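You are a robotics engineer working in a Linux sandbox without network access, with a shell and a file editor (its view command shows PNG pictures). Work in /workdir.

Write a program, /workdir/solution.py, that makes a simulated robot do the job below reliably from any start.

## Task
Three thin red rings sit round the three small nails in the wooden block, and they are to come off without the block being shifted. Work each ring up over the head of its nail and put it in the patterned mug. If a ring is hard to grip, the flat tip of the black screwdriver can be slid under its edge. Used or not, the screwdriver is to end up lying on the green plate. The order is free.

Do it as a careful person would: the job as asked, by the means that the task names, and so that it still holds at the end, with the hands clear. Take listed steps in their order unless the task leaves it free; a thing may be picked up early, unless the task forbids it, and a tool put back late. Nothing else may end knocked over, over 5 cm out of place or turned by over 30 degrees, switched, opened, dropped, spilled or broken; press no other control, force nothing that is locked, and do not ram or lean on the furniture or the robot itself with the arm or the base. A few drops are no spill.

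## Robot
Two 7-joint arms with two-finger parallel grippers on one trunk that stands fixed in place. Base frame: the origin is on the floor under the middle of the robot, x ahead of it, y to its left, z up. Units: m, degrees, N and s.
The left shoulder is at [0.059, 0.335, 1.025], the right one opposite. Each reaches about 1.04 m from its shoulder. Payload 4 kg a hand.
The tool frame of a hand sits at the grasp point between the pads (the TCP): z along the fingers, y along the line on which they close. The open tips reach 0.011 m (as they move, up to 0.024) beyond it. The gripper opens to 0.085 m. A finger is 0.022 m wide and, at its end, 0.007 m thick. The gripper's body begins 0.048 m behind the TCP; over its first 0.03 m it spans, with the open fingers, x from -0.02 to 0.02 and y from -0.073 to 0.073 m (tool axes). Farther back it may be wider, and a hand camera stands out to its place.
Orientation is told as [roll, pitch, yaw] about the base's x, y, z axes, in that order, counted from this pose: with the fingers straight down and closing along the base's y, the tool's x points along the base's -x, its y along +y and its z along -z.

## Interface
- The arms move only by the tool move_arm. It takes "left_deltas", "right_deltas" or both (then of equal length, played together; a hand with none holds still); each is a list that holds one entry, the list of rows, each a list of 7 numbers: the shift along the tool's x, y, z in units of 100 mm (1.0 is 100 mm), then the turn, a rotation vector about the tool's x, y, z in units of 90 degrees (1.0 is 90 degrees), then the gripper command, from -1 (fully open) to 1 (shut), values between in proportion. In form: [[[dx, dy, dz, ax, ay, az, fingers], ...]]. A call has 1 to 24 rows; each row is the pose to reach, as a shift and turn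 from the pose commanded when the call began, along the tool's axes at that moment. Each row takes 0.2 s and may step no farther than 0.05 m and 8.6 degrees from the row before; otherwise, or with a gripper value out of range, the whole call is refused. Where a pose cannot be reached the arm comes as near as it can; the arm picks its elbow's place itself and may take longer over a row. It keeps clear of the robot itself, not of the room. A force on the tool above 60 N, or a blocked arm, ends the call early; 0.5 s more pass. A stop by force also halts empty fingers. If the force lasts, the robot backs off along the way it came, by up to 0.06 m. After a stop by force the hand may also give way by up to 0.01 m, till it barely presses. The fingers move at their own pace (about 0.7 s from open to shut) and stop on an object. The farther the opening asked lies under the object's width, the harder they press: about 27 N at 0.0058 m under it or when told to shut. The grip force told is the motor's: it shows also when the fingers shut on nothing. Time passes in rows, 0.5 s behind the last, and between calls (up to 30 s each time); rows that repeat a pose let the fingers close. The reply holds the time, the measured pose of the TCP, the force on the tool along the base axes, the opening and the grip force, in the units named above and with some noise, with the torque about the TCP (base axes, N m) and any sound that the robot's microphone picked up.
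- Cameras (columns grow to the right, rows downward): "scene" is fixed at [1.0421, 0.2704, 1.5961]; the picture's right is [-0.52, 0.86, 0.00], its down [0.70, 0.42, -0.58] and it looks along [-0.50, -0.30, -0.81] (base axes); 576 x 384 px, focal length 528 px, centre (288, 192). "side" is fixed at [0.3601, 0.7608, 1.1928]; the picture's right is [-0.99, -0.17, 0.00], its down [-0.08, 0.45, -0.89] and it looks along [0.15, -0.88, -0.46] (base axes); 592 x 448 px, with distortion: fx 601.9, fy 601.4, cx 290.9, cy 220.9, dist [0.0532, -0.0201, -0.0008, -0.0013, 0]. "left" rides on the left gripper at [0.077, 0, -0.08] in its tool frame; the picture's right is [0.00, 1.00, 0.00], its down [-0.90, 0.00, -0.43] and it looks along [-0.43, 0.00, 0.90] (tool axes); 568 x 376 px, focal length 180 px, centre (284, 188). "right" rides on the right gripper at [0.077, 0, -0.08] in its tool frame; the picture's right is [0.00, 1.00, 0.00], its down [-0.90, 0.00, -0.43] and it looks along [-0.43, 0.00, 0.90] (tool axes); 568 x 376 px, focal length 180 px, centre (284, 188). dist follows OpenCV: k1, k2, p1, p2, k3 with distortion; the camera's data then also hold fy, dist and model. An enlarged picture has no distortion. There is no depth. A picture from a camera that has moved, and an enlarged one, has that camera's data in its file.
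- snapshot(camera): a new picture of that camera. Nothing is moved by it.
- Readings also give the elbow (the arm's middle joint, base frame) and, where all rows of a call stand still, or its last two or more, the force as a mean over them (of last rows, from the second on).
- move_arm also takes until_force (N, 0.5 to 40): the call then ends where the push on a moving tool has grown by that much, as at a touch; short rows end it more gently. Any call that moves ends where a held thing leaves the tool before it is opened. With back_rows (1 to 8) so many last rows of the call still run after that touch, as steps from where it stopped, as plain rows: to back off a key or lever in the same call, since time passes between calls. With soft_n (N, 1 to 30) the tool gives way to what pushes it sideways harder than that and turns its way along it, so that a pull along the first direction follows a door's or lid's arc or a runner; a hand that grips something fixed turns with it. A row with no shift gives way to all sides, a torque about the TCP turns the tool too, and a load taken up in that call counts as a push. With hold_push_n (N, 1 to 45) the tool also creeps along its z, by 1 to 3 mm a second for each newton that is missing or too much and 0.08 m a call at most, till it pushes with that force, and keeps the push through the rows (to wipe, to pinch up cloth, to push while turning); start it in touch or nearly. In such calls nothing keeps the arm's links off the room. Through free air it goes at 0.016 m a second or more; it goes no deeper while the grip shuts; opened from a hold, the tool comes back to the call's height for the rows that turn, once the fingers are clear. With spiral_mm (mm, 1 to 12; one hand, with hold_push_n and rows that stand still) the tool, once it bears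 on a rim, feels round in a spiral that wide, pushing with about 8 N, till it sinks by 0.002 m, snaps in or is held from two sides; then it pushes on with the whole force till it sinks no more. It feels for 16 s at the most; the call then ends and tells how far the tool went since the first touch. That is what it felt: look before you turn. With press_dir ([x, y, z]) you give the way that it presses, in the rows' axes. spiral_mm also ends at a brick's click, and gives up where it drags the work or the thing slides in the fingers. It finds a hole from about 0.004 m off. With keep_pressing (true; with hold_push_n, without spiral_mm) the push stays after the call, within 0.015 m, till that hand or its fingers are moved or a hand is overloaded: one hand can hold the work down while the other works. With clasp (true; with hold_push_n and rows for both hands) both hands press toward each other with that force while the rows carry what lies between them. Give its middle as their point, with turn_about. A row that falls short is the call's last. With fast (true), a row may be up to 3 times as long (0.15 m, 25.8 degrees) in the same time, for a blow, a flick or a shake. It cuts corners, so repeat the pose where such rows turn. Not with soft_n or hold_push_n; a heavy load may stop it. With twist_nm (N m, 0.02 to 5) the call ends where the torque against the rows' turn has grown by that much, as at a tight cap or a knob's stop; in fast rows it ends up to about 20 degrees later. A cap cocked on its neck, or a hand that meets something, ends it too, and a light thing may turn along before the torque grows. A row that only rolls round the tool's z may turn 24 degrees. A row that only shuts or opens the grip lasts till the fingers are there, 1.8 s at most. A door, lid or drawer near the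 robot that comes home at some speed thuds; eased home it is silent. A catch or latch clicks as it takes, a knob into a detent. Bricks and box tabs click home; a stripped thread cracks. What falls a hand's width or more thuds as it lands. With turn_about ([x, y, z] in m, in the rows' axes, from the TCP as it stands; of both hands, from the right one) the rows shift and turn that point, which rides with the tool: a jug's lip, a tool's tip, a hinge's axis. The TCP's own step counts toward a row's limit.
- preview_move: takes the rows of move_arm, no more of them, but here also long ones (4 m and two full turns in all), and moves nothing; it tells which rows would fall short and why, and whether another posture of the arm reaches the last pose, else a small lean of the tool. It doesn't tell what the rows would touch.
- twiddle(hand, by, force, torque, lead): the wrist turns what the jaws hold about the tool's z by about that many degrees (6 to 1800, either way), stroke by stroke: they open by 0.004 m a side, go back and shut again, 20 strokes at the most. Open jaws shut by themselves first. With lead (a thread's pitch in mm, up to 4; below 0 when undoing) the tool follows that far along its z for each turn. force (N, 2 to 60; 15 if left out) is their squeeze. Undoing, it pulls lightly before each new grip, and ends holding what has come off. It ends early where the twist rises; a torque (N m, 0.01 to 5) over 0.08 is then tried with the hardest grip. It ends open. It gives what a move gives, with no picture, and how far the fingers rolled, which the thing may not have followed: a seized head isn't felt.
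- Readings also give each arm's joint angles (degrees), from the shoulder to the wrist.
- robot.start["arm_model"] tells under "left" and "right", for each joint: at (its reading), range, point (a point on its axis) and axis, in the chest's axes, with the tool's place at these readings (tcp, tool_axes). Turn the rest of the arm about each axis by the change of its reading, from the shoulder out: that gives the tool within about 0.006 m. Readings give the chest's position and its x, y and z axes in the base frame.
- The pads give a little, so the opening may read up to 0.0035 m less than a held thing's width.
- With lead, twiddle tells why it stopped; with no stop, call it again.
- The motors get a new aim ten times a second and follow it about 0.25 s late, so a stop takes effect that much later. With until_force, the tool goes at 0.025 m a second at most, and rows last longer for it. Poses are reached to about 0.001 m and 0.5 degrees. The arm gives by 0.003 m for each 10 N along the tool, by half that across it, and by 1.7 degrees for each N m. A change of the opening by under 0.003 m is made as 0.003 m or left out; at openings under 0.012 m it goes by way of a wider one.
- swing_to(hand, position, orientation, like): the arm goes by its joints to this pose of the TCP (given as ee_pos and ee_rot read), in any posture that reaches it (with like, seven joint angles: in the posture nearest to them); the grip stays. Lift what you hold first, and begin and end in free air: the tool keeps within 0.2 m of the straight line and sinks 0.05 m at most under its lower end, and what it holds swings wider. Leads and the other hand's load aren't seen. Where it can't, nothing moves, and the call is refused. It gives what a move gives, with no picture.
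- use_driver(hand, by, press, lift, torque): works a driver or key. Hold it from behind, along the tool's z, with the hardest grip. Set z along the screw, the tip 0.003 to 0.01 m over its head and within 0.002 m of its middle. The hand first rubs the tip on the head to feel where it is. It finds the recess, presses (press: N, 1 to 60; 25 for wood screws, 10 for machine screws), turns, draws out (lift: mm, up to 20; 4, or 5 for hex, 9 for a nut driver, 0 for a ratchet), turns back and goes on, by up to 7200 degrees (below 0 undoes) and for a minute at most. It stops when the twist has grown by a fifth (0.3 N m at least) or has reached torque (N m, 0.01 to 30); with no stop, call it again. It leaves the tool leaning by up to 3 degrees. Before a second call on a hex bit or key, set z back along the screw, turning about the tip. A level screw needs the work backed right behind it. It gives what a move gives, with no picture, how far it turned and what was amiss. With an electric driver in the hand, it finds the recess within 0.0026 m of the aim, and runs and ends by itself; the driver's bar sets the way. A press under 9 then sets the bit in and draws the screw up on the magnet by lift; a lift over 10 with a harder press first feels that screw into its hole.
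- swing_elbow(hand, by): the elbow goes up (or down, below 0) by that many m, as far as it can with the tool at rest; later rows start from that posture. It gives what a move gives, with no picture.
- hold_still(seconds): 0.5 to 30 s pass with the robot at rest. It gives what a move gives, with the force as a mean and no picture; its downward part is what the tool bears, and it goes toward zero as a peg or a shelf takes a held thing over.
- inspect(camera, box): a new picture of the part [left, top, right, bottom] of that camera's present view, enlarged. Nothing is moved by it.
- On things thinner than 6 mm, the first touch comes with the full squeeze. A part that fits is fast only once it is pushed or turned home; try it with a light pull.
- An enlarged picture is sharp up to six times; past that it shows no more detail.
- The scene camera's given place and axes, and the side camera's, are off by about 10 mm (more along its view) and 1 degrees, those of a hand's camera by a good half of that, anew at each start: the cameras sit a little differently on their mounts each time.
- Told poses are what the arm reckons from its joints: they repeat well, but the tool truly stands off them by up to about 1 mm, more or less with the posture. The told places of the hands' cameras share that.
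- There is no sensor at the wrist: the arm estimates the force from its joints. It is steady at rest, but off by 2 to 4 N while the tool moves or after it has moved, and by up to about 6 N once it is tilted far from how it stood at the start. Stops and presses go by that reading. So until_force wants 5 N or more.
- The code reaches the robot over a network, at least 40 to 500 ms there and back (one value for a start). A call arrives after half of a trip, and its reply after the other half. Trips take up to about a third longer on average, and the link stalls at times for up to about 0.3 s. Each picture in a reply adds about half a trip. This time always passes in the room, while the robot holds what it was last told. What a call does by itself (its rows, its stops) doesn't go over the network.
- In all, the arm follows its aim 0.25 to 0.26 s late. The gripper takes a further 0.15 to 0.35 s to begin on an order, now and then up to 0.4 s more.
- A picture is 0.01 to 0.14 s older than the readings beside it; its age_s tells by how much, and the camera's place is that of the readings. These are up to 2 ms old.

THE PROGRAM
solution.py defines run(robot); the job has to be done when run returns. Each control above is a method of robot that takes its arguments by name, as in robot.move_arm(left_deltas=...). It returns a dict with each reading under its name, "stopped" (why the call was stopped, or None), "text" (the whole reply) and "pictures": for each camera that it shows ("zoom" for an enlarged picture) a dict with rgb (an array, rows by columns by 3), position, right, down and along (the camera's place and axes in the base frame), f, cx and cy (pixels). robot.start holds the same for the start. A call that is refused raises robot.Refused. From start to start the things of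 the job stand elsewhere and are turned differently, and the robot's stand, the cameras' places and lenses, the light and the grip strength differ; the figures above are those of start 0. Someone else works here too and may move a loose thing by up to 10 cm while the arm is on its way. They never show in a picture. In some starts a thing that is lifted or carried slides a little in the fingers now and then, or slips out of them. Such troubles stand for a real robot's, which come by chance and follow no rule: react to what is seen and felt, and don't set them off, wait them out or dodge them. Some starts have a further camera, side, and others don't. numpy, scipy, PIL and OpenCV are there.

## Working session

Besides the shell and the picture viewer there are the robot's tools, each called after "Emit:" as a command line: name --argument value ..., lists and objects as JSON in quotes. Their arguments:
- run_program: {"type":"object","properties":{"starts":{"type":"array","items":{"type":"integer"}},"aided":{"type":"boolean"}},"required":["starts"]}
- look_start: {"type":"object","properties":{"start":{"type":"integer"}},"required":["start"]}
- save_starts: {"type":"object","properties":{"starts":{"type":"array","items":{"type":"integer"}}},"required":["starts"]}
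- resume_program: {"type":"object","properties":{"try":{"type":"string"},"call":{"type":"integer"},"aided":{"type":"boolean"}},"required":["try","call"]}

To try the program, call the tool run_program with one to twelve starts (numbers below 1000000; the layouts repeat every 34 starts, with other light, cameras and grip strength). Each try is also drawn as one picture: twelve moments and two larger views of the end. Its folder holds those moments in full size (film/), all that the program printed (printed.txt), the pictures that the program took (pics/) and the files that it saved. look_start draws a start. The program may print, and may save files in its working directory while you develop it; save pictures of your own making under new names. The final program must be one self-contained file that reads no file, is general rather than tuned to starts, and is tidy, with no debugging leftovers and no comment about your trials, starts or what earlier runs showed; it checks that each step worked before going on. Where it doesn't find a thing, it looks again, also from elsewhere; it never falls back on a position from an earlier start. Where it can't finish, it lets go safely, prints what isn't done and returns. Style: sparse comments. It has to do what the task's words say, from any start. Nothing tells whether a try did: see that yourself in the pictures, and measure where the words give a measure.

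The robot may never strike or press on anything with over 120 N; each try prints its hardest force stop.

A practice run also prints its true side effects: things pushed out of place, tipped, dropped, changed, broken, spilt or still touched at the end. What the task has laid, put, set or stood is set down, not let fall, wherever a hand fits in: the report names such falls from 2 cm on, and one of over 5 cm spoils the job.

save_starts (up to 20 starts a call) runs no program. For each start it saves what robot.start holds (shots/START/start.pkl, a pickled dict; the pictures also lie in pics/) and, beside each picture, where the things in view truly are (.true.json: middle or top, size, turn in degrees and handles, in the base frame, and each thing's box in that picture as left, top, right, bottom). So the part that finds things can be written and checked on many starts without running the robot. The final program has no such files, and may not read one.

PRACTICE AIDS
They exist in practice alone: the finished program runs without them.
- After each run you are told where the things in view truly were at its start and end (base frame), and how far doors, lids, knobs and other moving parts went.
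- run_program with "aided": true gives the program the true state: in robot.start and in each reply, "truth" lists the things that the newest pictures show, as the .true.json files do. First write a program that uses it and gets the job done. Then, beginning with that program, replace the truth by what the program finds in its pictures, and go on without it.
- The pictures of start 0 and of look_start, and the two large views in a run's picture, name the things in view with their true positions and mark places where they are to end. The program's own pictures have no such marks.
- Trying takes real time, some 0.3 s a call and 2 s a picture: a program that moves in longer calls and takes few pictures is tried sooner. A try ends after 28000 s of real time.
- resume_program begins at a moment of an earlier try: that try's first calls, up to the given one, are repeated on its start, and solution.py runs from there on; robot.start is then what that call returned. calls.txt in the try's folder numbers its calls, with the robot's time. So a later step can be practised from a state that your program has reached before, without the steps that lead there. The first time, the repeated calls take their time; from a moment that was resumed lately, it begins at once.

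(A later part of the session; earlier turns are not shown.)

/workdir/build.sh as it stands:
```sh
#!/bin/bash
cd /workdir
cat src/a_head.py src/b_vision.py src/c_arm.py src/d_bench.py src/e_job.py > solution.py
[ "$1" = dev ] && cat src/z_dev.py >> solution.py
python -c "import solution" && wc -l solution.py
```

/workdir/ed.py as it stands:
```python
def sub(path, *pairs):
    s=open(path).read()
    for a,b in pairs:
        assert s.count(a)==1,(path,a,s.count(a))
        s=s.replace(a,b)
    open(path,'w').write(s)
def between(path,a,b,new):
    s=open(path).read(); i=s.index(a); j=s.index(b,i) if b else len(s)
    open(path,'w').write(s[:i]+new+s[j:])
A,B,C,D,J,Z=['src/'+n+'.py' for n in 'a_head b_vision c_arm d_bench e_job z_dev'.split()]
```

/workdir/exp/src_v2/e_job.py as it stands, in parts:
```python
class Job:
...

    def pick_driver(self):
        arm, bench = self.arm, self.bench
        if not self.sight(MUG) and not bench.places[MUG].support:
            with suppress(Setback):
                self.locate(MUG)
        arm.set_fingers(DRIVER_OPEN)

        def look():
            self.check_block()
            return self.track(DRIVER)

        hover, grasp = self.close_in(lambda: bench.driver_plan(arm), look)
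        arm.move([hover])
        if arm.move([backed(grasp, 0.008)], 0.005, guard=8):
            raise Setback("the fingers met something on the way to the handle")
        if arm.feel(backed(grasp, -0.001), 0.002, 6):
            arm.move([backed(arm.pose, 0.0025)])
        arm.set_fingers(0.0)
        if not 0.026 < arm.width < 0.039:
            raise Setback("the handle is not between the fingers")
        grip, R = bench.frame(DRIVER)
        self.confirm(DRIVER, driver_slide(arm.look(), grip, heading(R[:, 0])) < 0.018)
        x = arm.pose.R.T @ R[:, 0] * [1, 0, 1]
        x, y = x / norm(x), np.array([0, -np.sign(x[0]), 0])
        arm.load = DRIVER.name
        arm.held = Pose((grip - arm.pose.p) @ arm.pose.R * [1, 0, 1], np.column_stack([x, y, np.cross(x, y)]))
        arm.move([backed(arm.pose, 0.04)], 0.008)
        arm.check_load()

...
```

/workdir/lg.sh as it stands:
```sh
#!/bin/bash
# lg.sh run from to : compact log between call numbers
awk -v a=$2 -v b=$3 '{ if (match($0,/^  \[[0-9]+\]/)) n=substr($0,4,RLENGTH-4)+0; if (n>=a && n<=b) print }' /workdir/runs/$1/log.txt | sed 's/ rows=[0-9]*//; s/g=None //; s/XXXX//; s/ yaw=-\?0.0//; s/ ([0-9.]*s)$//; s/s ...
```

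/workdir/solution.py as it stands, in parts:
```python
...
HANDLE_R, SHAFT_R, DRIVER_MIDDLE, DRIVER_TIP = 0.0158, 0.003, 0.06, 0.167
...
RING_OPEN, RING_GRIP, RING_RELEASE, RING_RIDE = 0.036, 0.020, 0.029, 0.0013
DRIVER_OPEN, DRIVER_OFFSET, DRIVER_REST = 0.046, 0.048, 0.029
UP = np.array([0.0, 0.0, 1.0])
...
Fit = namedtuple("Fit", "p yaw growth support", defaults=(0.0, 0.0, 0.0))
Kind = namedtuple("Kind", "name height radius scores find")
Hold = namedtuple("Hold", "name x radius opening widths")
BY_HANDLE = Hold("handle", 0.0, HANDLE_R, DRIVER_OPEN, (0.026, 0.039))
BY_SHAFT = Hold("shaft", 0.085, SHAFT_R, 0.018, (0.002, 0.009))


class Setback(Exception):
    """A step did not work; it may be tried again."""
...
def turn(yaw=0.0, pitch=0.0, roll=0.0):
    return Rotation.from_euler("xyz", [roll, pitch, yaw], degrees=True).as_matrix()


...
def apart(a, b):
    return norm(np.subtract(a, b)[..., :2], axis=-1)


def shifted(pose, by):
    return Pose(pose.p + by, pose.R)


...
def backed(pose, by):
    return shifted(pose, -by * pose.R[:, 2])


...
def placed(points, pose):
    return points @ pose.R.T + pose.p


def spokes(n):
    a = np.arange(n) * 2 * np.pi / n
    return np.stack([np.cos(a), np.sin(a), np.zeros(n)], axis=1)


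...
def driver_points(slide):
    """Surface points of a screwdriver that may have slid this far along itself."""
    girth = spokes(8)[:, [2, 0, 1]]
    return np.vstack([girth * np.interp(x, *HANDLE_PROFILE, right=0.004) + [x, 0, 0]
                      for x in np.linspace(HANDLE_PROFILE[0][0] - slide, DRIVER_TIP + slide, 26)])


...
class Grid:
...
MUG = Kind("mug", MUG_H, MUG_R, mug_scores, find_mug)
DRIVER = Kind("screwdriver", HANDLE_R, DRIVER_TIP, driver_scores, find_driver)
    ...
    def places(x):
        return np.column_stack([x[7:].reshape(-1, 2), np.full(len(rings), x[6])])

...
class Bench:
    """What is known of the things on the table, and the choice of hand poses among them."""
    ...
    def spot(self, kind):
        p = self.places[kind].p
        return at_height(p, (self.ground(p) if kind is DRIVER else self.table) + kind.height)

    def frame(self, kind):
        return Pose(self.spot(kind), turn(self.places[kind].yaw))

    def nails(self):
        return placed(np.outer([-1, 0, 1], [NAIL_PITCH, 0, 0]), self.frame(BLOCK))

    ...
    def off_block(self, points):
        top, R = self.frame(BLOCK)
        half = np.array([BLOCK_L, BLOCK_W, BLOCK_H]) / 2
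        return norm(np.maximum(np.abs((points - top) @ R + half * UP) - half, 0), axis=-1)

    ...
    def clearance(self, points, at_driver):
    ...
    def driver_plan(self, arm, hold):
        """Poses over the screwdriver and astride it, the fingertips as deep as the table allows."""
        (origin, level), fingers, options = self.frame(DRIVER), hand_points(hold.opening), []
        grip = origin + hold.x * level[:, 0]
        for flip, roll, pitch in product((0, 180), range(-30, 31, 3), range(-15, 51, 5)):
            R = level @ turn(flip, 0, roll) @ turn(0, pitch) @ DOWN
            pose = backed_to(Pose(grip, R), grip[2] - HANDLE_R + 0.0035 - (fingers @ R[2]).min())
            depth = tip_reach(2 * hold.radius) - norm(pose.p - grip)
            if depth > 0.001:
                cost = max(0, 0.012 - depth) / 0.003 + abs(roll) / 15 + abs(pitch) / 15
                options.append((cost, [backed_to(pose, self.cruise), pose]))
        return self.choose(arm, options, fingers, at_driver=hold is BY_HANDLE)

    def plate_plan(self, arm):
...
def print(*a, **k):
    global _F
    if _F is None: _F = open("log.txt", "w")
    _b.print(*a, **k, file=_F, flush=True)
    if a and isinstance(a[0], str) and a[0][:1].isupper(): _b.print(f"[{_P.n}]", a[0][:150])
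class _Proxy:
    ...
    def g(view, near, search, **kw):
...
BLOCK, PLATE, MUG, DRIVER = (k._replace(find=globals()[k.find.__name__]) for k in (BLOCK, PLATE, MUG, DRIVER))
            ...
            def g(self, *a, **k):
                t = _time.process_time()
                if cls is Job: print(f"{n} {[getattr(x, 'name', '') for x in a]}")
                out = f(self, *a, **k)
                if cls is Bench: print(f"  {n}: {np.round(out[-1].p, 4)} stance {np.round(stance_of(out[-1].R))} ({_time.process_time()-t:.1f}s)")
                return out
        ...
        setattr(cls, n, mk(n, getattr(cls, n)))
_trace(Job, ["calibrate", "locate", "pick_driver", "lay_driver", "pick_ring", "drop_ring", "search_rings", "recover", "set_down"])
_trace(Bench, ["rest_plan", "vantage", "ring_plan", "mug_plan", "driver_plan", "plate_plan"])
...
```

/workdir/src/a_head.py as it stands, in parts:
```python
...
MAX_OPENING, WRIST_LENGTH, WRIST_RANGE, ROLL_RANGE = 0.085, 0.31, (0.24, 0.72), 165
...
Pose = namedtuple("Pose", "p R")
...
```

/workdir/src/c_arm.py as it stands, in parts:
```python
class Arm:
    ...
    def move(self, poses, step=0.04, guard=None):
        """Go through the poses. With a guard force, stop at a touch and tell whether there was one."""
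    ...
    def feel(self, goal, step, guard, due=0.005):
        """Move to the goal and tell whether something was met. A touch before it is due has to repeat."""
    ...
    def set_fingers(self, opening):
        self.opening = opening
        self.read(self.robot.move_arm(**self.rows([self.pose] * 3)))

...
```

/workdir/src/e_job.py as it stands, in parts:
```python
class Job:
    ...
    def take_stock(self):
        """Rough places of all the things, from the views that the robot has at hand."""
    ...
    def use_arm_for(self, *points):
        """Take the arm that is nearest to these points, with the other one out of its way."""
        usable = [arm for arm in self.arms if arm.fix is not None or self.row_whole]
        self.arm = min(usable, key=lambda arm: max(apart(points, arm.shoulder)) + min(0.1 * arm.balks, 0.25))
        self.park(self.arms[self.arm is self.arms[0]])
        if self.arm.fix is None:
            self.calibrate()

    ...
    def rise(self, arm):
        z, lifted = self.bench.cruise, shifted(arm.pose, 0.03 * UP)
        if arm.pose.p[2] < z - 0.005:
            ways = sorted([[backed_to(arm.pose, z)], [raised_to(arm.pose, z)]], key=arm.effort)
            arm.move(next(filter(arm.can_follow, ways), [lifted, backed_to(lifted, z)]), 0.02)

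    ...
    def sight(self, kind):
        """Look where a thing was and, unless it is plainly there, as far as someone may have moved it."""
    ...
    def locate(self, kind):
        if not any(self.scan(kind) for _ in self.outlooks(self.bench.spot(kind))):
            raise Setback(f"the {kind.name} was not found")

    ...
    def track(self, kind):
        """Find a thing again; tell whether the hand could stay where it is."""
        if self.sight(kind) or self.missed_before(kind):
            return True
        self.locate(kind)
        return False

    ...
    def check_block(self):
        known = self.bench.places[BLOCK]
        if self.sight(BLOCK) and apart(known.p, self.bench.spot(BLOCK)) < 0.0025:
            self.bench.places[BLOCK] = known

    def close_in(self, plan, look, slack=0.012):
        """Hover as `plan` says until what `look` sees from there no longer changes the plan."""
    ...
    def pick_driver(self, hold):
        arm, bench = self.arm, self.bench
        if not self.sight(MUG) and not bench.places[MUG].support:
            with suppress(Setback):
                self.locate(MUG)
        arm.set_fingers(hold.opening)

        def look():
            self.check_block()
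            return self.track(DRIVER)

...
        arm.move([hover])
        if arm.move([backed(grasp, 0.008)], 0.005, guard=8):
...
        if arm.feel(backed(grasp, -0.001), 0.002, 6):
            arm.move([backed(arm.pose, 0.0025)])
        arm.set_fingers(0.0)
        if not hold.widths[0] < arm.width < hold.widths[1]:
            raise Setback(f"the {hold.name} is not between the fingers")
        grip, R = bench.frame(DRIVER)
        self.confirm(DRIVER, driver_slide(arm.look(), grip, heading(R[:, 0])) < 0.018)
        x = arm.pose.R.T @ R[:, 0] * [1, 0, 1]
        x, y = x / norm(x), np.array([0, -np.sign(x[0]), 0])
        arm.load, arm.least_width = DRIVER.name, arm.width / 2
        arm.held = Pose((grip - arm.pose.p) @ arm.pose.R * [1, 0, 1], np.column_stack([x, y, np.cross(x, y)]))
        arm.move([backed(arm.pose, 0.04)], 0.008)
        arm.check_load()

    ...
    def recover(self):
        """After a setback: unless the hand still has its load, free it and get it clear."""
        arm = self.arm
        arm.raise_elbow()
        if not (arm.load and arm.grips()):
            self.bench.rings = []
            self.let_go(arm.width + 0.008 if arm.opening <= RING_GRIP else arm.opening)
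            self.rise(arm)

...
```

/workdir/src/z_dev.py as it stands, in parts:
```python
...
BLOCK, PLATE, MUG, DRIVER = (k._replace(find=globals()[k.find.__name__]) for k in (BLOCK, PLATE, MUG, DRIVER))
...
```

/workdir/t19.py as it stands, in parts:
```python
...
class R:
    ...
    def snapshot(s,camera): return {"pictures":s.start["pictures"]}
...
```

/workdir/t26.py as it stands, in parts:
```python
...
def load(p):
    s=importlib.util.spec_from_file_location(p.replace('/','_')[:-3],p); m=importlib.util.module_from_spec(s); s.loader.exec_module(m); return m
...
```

```bash
cd /workdir; cp exp/src_v2/c_arm.py src/c_arm.py; cp exp/src_v2/e_job.py src/e_job.py; python - <<'E'
from ed import *
sub(A,
('''Hold = namedtuple("Hold", "name x radius opening widths")
BY_HANDLE = Hold("handle", 0.0, HANDLE_R, DRIVER_OPEN, (0.026, 0.039))
BY_SHAFT = Hold("shaft", 0.085, SHAFT_R, 0.018, (0.002, 0.009))
''','''Hold = namedtuple("Hold", "name x radius opening widths")

HANDLE = Hold("handle", 0.0, HANDLE_R, DRIVER_OPEN, (0.026, 0.039))
SHAFT = Hold("shaft", 0.08, SHAFT_R, 0.018, (0.002, 0.009))
'''),
("DRIVER_OPEN, DRIVER_OFFSET, DRIVER_REST = 0.046, 0.048, 0.029","DRIVER_OPEN, DRIVER_ROOM, DRIVER_OFFSET, DRIVER_REST = 0.046, 0.055, 0.048, 0.029"))
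sub(D,("hold is BY_HANDLE)\n",'''hold is HANDLE)

    def way_out(self):
        """The level shift that leaves room for the fingers between the block and the screwdriver's handle."""
        grip = self.spot(DRIVER)
        way = max(spokes(24), key=lambda way: self.off_block(grip + 0.01 * way))
        return way * max(DRIVER_ROOM - self.off_block(grip), 0)
'''))
between(J,"    def pick_driver(self):","        grip, R = bench.frame(DRIVER)\n",'''    def grip_driver(self, hold):
        arm, bench = self.arm, self.bench
        arm.set_fingers(hold.opening)

        def look():
            self.check_block()
            return self.track(DRIVER)

        hover, grasp = self.close_in(lambda: bench.driver_plan(arm, hold), look)
        arm.move([hover])
        if arm.move([backed(grasp, 0.008)], 0.005, guard=8):
            raise Setback(f"the fingers met something on the way to the {hold.name}")
        if arm.feel(backed(grasp, -0.001), 0.002, 6):
            arm.move([backed(arm.pose, 0.0025)])
        arm.set_fingers(0.0)
        if not hold.widths[0] < arm.width < hold.widths[1]:
            raise Setback(f"the {hold.name} is not between the fingers")

    def draw_driver_out(self):
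        """Slide the screwdriver away from the block by its shaft; lifted by the shaft, it would droop."""
        arm, bench = self.arm, self.bench
        self.grip_driver(SHAFT)
        start, lay = arm.pose, bench.places[DRIVER]
        arm.feel(shifted(start, bench.way_out()), 0.003, 8)
        bench.places[DRIVER] = lay._replace(p=lay.p + arm.pose.p - start.p)
        arm.set_fingers(SHAFT.opening)
        self.rise(arm)

    def pick_driver(self):
        arm, bench = self.arm, self.bench
        if not self.sight(MUG) and not bench.places[MUG].support:
            with suppress(Setback):
                self.locate(MUG)
        try:
            self.grip_driver(HANDLE)
        except NoWay:
            if norm(bench.way_out()) < 0.008:
                raise
            self.draw_driver_out()
            self.grip_driver(HANDLE)
''')
sub(J,("if arm.opening <= RING_GRIP else","if arm.opening in (0.0, RING_GRIP) else"))
sub(Z,('"pick_driver", ','"pick_driver", "grip_driver", "draw_driver_out", '))
E
./build.sh dev
cat > exp/tight.py <<'E'
import sys,glob,json,pickle,numpy as np
sys.path.insert(0,'/workdir')
import solution as S
S.print=lambda *a,**k:None
from multiprocessing import Pool
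class Rb:
    def __init__(s,start): s.start=start
    def preview_move(s,**k): return {'text':'every row is in reach'}
def lay(n):
    T={}
    for f in glob.glob(f'shots/{n}/pics/*.true.json')+glob.glob(f'shots/{n}/*.true.json'):
        d=json.load(open(f))
        for t in (d if isinstance(d,list) else d.get('things',d.get('truth'))): T.setdefault(t['name'],t)
    return T
def job(n):
    rng=np.random.default_rng(n)
    T=lay(n); st=pickle.load(open(f'shots/{n}/start.pkl','rb'))
    if not all(k in T for k in ('blocking with nails','mug','plate','flat screwdriver')): return n,None
    B=S.Bench(); d=T['flat screwdriver']; B.table=d['centre'][2]-0.0155
    B.places[S.BLOCK]=S.Fit(np.array(T['blocking with nails']['centre']),T['blocking with nails']['yaw']+90)
    B.places[S.PLATE]=S.Fit(np.array(T['plate']['centre']))
    B.places[S.MUG]=S.Fit(np.array(T['mug']['centre'])-0.016*S.turn(T['mug']['yaw'])[:,0])
    B.rings=[S.Fit(p+S.UP*0.002) for p in B.nails()]
    g0=np.array(d['centre'])-0.06*S.turn(d['yaw'])[:,0]
    arms=[S.Arm(Rb(st),x) for x in ('left','right')]
    out=[]; tot=0
    for k in range(60):
        a=rng.uniform(0,360); g=g0+rng.uniform(0.05,0.1)*S.turn(a)[:,0]
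        B.places[S.DRIVER]=S.Fit(g,d['yaw'])
        pts=S.placed(S.driver_points(0),B.frame(S.DRIVER))
        if B.clearance(pts,True)<0.008: continue
        tot+=1
        if B.clearance(B.spot(S.DRIVER)[None],True)>0.06 and S.apart(g,B.spot(S.PLATE))>0.16: continue
        def ok(h):
            for arm in sorted(arms,key=lambda a:S.apart(a.shoulder,g)):
                try: B.driver_plan(arm,h); return True
                except S.NoWay: pass
            return False
        if ok(S.HANDLE): continue
        gap=float(B.off_block(B.spot(S.DRIVER))); r='nodrag'
        if np.linalg.norm(B.way_out())>=0.008:
            r='noshaft'
            if ok(S.SHAFT):
                B.places[S.DRIVER]=S.Fit(g+B.way_out(),d['yaw']); r='ok' if ok(S.HANDLE) else 'stillno'
        out.append((r,round(gap,3),np.round(g[:2],2).tolist()))
    return n,tot,out
if __name__=='__main__':
    with Pool(4) as p:
        for r in p.imap(job,range(34)): print(r,flush=True)
E
ls shots/3 shots/3/pics; nproc; timeout 560 python exp/tight.py
```

```text
1389 solution.py
shots/3:
pics
start.pkl

shots/3/pics:
000_left.json
000_left.png
000_left.true.json
000_right.json
000_right.png
000_right.true.json
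000_scene.json
000_scene.png
000_scene.true.json
000_side.json
000_side.png
000_side.true.json
2
(0, 42, [('ok', 0.032, [0.52, 0.03])])
(1, 46, [])
(2, 41, [])
(3, 43, [('ok', 0.028, [0.43, 0.05])])
(4, 37, [('ok', 0.035, [0.28, -0.24]), ('ok', 0.035, [0.28, -0.37])])
(5, 54, [('ok', 0.03, [0.56, -0.09])])
(6, 34, [])
(7, 41, [])
(8, 44, [('ok', 0.024, [0.51, -0.03]), ('ok', 0.029, [0.49, -0.01]), ('ok', 0.03, [0.43, 0.05]), ('ok', 0.029, [0.4, 0.08]), ('ok', 0.03, [0.51, -0.03])])
(9, 56, [('ok', 0.029, [0.49, -0.02]), ('ok', 0.032, [0.5, -0.03]), ('ok', 0.035, [0.44, 0.03]), ('ok', 0.03, [0.42, 0.06])])
(10, 46, [('ok', 0.027, [0.56, -0.09]), ('ok', 0.026, [0.57, -0.09]), ('ok', 0.032, [0.52, -0.04]), ('ok', 0.028, [0.55, -0.07]), ('ok', 0.026, [0.56, -0.08]), ('ok', 0.032, [0.54, -0.07]), ('ok', 0.026, [0.53, -0.05]), ('ok', 0.031, [0.55, -0.08])])
(11, 50, [('noshaft', 0.03, [0.55, -0.0]), ('ok', 0.031, [0.57, -0.03]), ('noshaft', 0.033, [0.54, 0.0])])
(12, 33, [('ok', 0.03, [0.51, 0.04]), ('ok', 0.027, [0.62, -0.07]), ('ok', 0.027, [0.6, -0.05]), ('ok', 0.028, [0.6, -0.05])])
(13, 52, [('ok', 0.033, [0.47, -0.0])])
(14, 31, [])
(15, 48, [('ok', 0.024, [0.56, -0.01]), ('ok', 0.033, [0.56, -0.02])])
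(16, 36, [])
(17, 55, [])
(18, 42, [('ok', 0.033, [0.43, 0.04]), ('ok', 0.03, [0.46, 0.01]), ('ok', 0.029, [0.52, -0.05])])
(19, 48, [])
(20, 37, [('ok', 0.035, [0.49, -0.02]), ('ok', 0.033, [0.59, -0.12])])
(21, 44, [])
(22, 45, [])
(23, 40, [('ok', 0.031, [0.53, -0.06]), ('ok', 0.03, [0.45, 0.03]), ('ok', 0.03, [0.44, 0.03])])
(24, 56, [('ok', 0.034, [0.48, 0.06])])
(25, 42, [('ok', 0.027, [0.45, -0.05]), ('ok', 0.033, [0.49, -0.09]), ('ok', 0.033, [0.48, -0.08]), ('ok', 0.034, [0.42, -0.02]), ('ok', 0.032, [0.41, -0.01])])
(26, 40, [('ok', 0.035, [0.41, 0.06])])
(27, 54, [('ok', 0.028, [0.46, 0.09]), ('ok', 0.032, [0.5, 0.04]), ('ok', 0.032, [0.5, 0.04]), ('ok', 0.029, [0.43, 0.11]), ('ok', 0.025, [0.49, 0.06]), ('ok', 0.034, [0.43, 0.11])])
(28, 38, [('ok', 0.031, [0.53, -0.06]), ('ok', 0.027, [0.43, 0.04])])
(29, 38, [('ok', 0.033, [0.52, -0.12]), ('ok', 0.025, [0.47, -0.06]), ('ok', 0.033, [0.42, -0.02])])
(30, 43, [('ok', 0.034, [0.56, -0.03]), ('ok', 0.034, [0.58, -0.04]), ('ok', 0.028, [0.57, -0.02]), ('ok', 0.027, [0.58, -0.03])])
(31, 35, [('ok', 0.032, [0.51, 0.03])])
(32, 44, [])
(33, 32, [])
```

```bash
cd /workdir; cat > exp/rig.py <<'E'

# ---- practice rig: first lay the screwdriver tight against the block ----
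class _Again:
    def __init__(s, robot, start): s._r = robot; s.start = start
    def __getattr__(s, k): return getattr(s._r, k)
_job_run = _run
def _run(robot):
    job = Job(robot); job.take_stock(); b = job.bench
    job.use_arm_for(b.spot(DRIVER), b.spot(PLATE)); job.locate(DRIVER); job.sight(MUG); arm = job.arm
    rng = np.random.default_rng(int(robot.start["left_ee_pos"][0] * 1e5))
    gap, at = rng.uniform(0.009, 0.014), rng.uniform(-0.03, 0.03)
    def shift():
        t = _P.last["flat screwdriver"]; R = turn(t["yaw"]); g = np.array(t["centre"]) - 0.06 * R[:, 0]
        top, B = b.frame(BLOCK); local = (g - top) @ B
        along = B[:, 0] * np.clip(at - 0.04 * (R[:, 0] @ B[:, 0]) - local[0], -0.08, 0.08)
        way = -np.sign(local[1]) * B[:, 1]; pts = placed(driver_points(0), Pose(g, R)) + along
        d = 0
        while b.off_block(pts + d * way).min() > gap and d < 0.15: d += 0.0005
        return along + d * way
    orig = b.driver_plan
    def plan(arm, hold):
        here, s = b.places[DRIVER], shift()
        b.places[DRIVER] = here._replace(p=here.p + s * (1 - 0.004 / norm(s)))
        try: return [shifted(p, -s * (1 - 0.004 / norm(s))) for p in orig(arm, hold)]
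        finally: b.places[DRIVER] = here
    b.driver_plan = plan
    for _ in range(3):
        try:
            job.grip_driver(SHAFT); arm.look(); arm.move([shifted(arm.pose, shift())], 0.004, guard=8); arm.set_fingers(0.02); job.rise(arm); break
        except Setback as e:
            print(f"Rig: {e}"); job.recover()
    with suppress(Setback): job.locate(DRIVER)
    t = _P.last["flat screwdriver"]; R = turn(t["yaw"]); g = np.array(t["centre"]) - 0.06 * R[:, 0]
    print(f"Rig done: gap {b.off_block(placed(driver_points(0), Pose(g, R))).min():.3f} grip {b.off_block(g):.3f}")
    arm.set_fingers(MAX_OPENING)
    shots = {c: robot.snapshot(camera=c) for c in ("left", "right")}
    start = {**robot.start, **shots["right"], "pictures": {c: shots[c]["pictures"][c] for c in shots}}
    start.update({k: v for k, v in robot.hold_still(seconds=0.5).items() if k != "pictures"})
    _job_run(_Again(robot, start))
E
./build.sh dev
```

```text
1389 solution.py
```

Emit:
resume_program --try "043_start2084" --call 39 --aided true

```text
start 2084: the program ran to its end; ended at 334 s after 184 calls; force stops 0; side effects: none; picture: runs/046_start2084/film.png
truly, at the start (base frame, m): hose washer middle [0.481, 0.099, 0.749], turned -135.0 degrees; mug middle [0.507, 0.262, 0.698], turned -177.0 degrees; hose washer middle [0.537, 0.043, 0.749], turned -135.0 degrees; hose washer middle [0.594, -0.014, 0.749], turned -90.0 degrees; flat screwdriver middle [0.484, -0.098, 0.673], turned 139.0 degrees; plate middle [0.718, -0.263, 0.669], turned 45.0 degrees; first nail middle [0.481, 0.099, 0.761], slid to 0.0 (shut 0.0, open 0.022); second nail middle [0.537, 0.043, 0.761], slid to 0.0 (shut 0.0, open 0.022); third nail middle [0.594, -0.014, 0.761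], slid to 0.0 (shut 0.0, open 0.022); blocking with nails middle [0.537, 0.043, 0.702], turned -135.0 degrees; kettle lid middle [0.799, 0.381, 0.873], turned to -0.0 degrees (shut 0.0, open 82.0); kettle switch middle [0.689, 0.375, 0.696], turned to 0.0 degrees (shut 0.0, open 14.0); kettle middle [0.786, 0.356, 0.772], turned -115.0 degrees
truly, at the end (base frame, m): hose washer middle [0.523, 0.264, 0.666], turned -179.0 degrees; mug middle [0.507, 0.262, 0.698], turned -177.0 degrees; hose washer middle [0.522, 0.263, 0.669], turned -108.0 degrees; hose washer middle [0.507, 0.265, 0.671], turned -107.0 degrees; flat screwdriver middle [0.713, -0.249, 0.687], turned 119.0 degrees; plate middle [0.719, -0.263, 0.669], turned 45.0 degrees; first nail middle [0.481, 0.1, 0.761], slid to -0.0 (shut 0.0, open 0.022); second nail middle [0.537, 0.043, 0.761], slid to 0.0 (shut 0.0, open 0.022); kettle lid middle [0.798, 0.381, 0.873], turned to -0.0 degrees (shut 0.0, open 82.0)
truly, parts that move: first nail slides from 0 (shut) to 22 (open) mm: 0 at the start, 0 to 0 on the way, -0 at the end; second nail slides from 0 (shut) to 22 (open) mm: 0 at the start, 0 to 0 on the way, 0 at the end; third nail slides from 0 (shut) to 22 (open) mm: 0 at the start, 0 to 0 on the way, 0 at the end; kettle lid turns from 0 (shut) to 82 (open) degrees: -0 at the start, -0 to -0 on the way, -0 at the end; kettle switch turns from 0 (shut) to 14 (open) degrees: 0 at the start, 0 to 0 on the way, 0 at the end; microwave time dial turns from 0 (shut) to 330 (open) degrees: -0 at the start, -0 to -0 on the way, -0 at the end
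[38] MOVED t=117.0 flat screwdriver [0.494, -0.019, 0.673] 139.0 -> [0.473, -0.04, 0.673] 139.0
```

```bash
cd /workdir; ./lg.sh 046_start2084 22 62 150 | sed 's/ j7=.*//'; cat exp/rig.py >> solution.py; python -c "import solution"
```

```text
  [22] find_plate s=0.02 -> [ 0.7178 -0.2587  0.6802] gr=-0.9 sup=0.82 ERR [-0.2  4.3]
pick_driver []
  [23] find_mug s=0.02 -> None
  [24] find_mug s=0.13 -> None
grip_driver ['handle']
  [25] t=92.7 r p=[0.5526, -0.1106, 0.9283] r=[0.2, 0.2, -80.3] F=[0.4, -2.2, -1.0] w=0.0464 f=0.0
draw_driver_out []
grip_driver ['shaft']
  [26] t=95.3 r p=[0.5526, -0.1106, 0.9283] r=[0.2, 0.2, -80.3] F=[0.5, -2.3, -1.0] w=0.0184 f=0.1
  driver_plan: [ 0.4742 -0.0108  0.6902] stance [-43.  14.  15.]
  [28] t=98.6 r p=[0.4393, -0.0498, 0.8252] r=[21.0, -0.3, -42.7] F=[-1.8, -2.8, -1.7] w=0.0184 f=0.0
  [29] find_block s=0.02 -> None
  [30] find_block s=0.13 -> None
  [31] find_driver s=0.02 -> [ 0.5413 -0.0583  0.674 ] yaw=141.0 gr=0.0 sup=0.75 ERR [3.7 2.9]
  driver_plan: [ 0.4752 -0.0127  0.6902] stance [-39.  13.  16.]
  [33] t=103.2 r p=[0.4434, -0.0528, 0.8255] r=[20.9, 0.2, -38.9] F=[-2.9, -2.3, -1.9] w=0.0184 f=0.0
  [34] t=108.7 r g=8 p=[0.4677, -0.0214, 0.7191] r=[20.9, 0.3, -39.0] F=[-1.8, -0.8, -1.9] w=0.0184 f=0.1
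  [35] t=110.5 r g=8 p=[0.4738, -0.0151, 0.6979] r=[20.9, -0.2, -39.0] F=[-1.4, -1.4, -0.8] w=0.0184 f=0.2
  [36] t=112.3 r g=6 p=[0.4751, -0.0127, 0.6901] r=[20.9, -0.2, -38.9] F=[-3.2, -1.4, -1.4] w=0.0184 f=0.0
  [37] t=114.2 r p=[0.4749, -0.0129, 0.6899] r=[21.4, -0.1, -39.0] F=[-2.8, -1.5, -1.2] w=0.006 f=41.2
MOVED t=117.0 flat screwdriver [0.494, -0.019, 0.673] 139.0 -> [0.473, -0.04, 0.673] 139.0
  [38] t=117.0 r g=8 p=[0.4537, -0.034, 0.6899] r=[21.4, -0.1, -38.9] F=[-1.4, -1.2, -1.1] w=0.006 f=41.1
  [39] t=118.9 r p=[0.4537, -0.034, 0.6899] r=[21.4, -0.1, -38.9] F=[-1.3, -1.2, -1.2] w=0.018 f=0.0
  [41] t=121.6 r p=[0.4546, -0.0334, 0.826] r=[21.4, -0.2, -38.9] F=[-2.7, -1.6, -1.3] w=0.018 f=0.0
grip_driver ['handle']
  [42] t=123.5 r p=[0.4546, -0.0334, 0.8257] r=[21.4, -0.2, -38.9] F=[-2.7, -1.8, -1.3] w=0.046 f=0.1
  driver_plan: [ 0.5181 -0.0819  0.6892] stance [-39.   8.   9.]
  [44] t=125.4 r p=[0.4997, -0.105, 0.8239] r=[11.9, 0.2, -38.9] F=[-2.2, -1.0, -0.7] w=0.046 f=0.2
  [45] t=127.9 swing_elbow 0.300 p=[0.4999, -0.1039, 0.8245] r=[11.9, 0.0, -38.9]
  [46] find_block s=0.02 -> [0.5357 0.0434 0.7472] yaw=135.5 gr=-1.7 sup=0.68 ERR [-1.3  0.4]
  [47] find_block s=0.13 -> None
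  [48] find_driver s=0.02 -> [ 0.5181 -0.0824  0.674 ] yaw=138.5 gr=0.0 sup=0.78 ERR [ 0.9 -2. ]
  driver_plan: [ 0.5167 -0.084   0.6879] stance [-42.   6.   7.]
  [50] t=131.8 r p=[0.5022, -0.101, 0.8254] r=[8.8, 0.3, -41.6] F=[-1.5, -1.8, -0.8] w=0.046 f=0.2
  [51] t=137.2 r g=8 p=[0.5135, -0.0874, 0.7145] r=[8.8, -0.1, -41.5] F=[-1.9, -1.4, 0.1] w=0.046 f=0.1
  [52] t=138.9 r g=8 p=[0.5164, -0.0842, 0.6961] r=[9.4, 0.0, -41.5] F=[-1.0, -1.8, -0.8] w=0.046 f=0.1
  [53] t=140.7 r g=6 p=[0.5166, -0.0845, 0.687] r=[8.9, -0.1, -41.5] F=[-2.1, -1.8, 0.2] w=0.046 f=0.2
  [54] t=142.8 r p=[0.5167, -0.0844, 0.6873] r=[8.9, -0.1, -41.5] F=[-2.0, -1.7, -0.2] w=0.032 f=42.6
  [55] driver_slide 0.0072
  [56] t=145.4 r p=[0.5124, -0.0888, 0.7272] r=[8.9, -0.2, -41.6] F=[-0.8, -2.0, -4.8] w=0.032 f=42.4
  carried [0.468, -0.045, 0.713] 137.0 tilt 1 [0.697, 0.729] model [ 0.469 -0.047  0.714]
lay_driver []
  plate_plan: [ 0.7419 -0.3006  0.7147] stance [-60.   0.  -0.]
  [58] t=150.0 r p=[0.7428, -0.3005, 0.7383] r=[-0.1, 0.2, -60.0] F=[-1.7, -3.1, -0.8] w=0.032 f=42.9
  carried [0.713, -0.246, 0.725] 118.0 tilt 10 [0.706, 0.743] model [ 0.713 -0.248  0.725]
  [59] find_plate s=0.02 -> [ 0.7187 -0.2616  0.6802] gr=-2.7 sup=0.53 ERR [0.7 1.4]
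  [60] find_plate s=0.13 -> [ 0.7186 -0.2616  0.6802] gr=-2.8 sup=0.53 ERR [0.6 1.4]
  plate_plan: [ 0.7428 -0.3034  0.7147] stance [-60.   0.  -0.]
  [62] t=153.7 r g=6 p=[0.7425, -0.3031, 0.7153] r=[0.2, -0.3, -60.0] F=[-1.4, -1.6, 1.5] w=0.032 f=43.3
```

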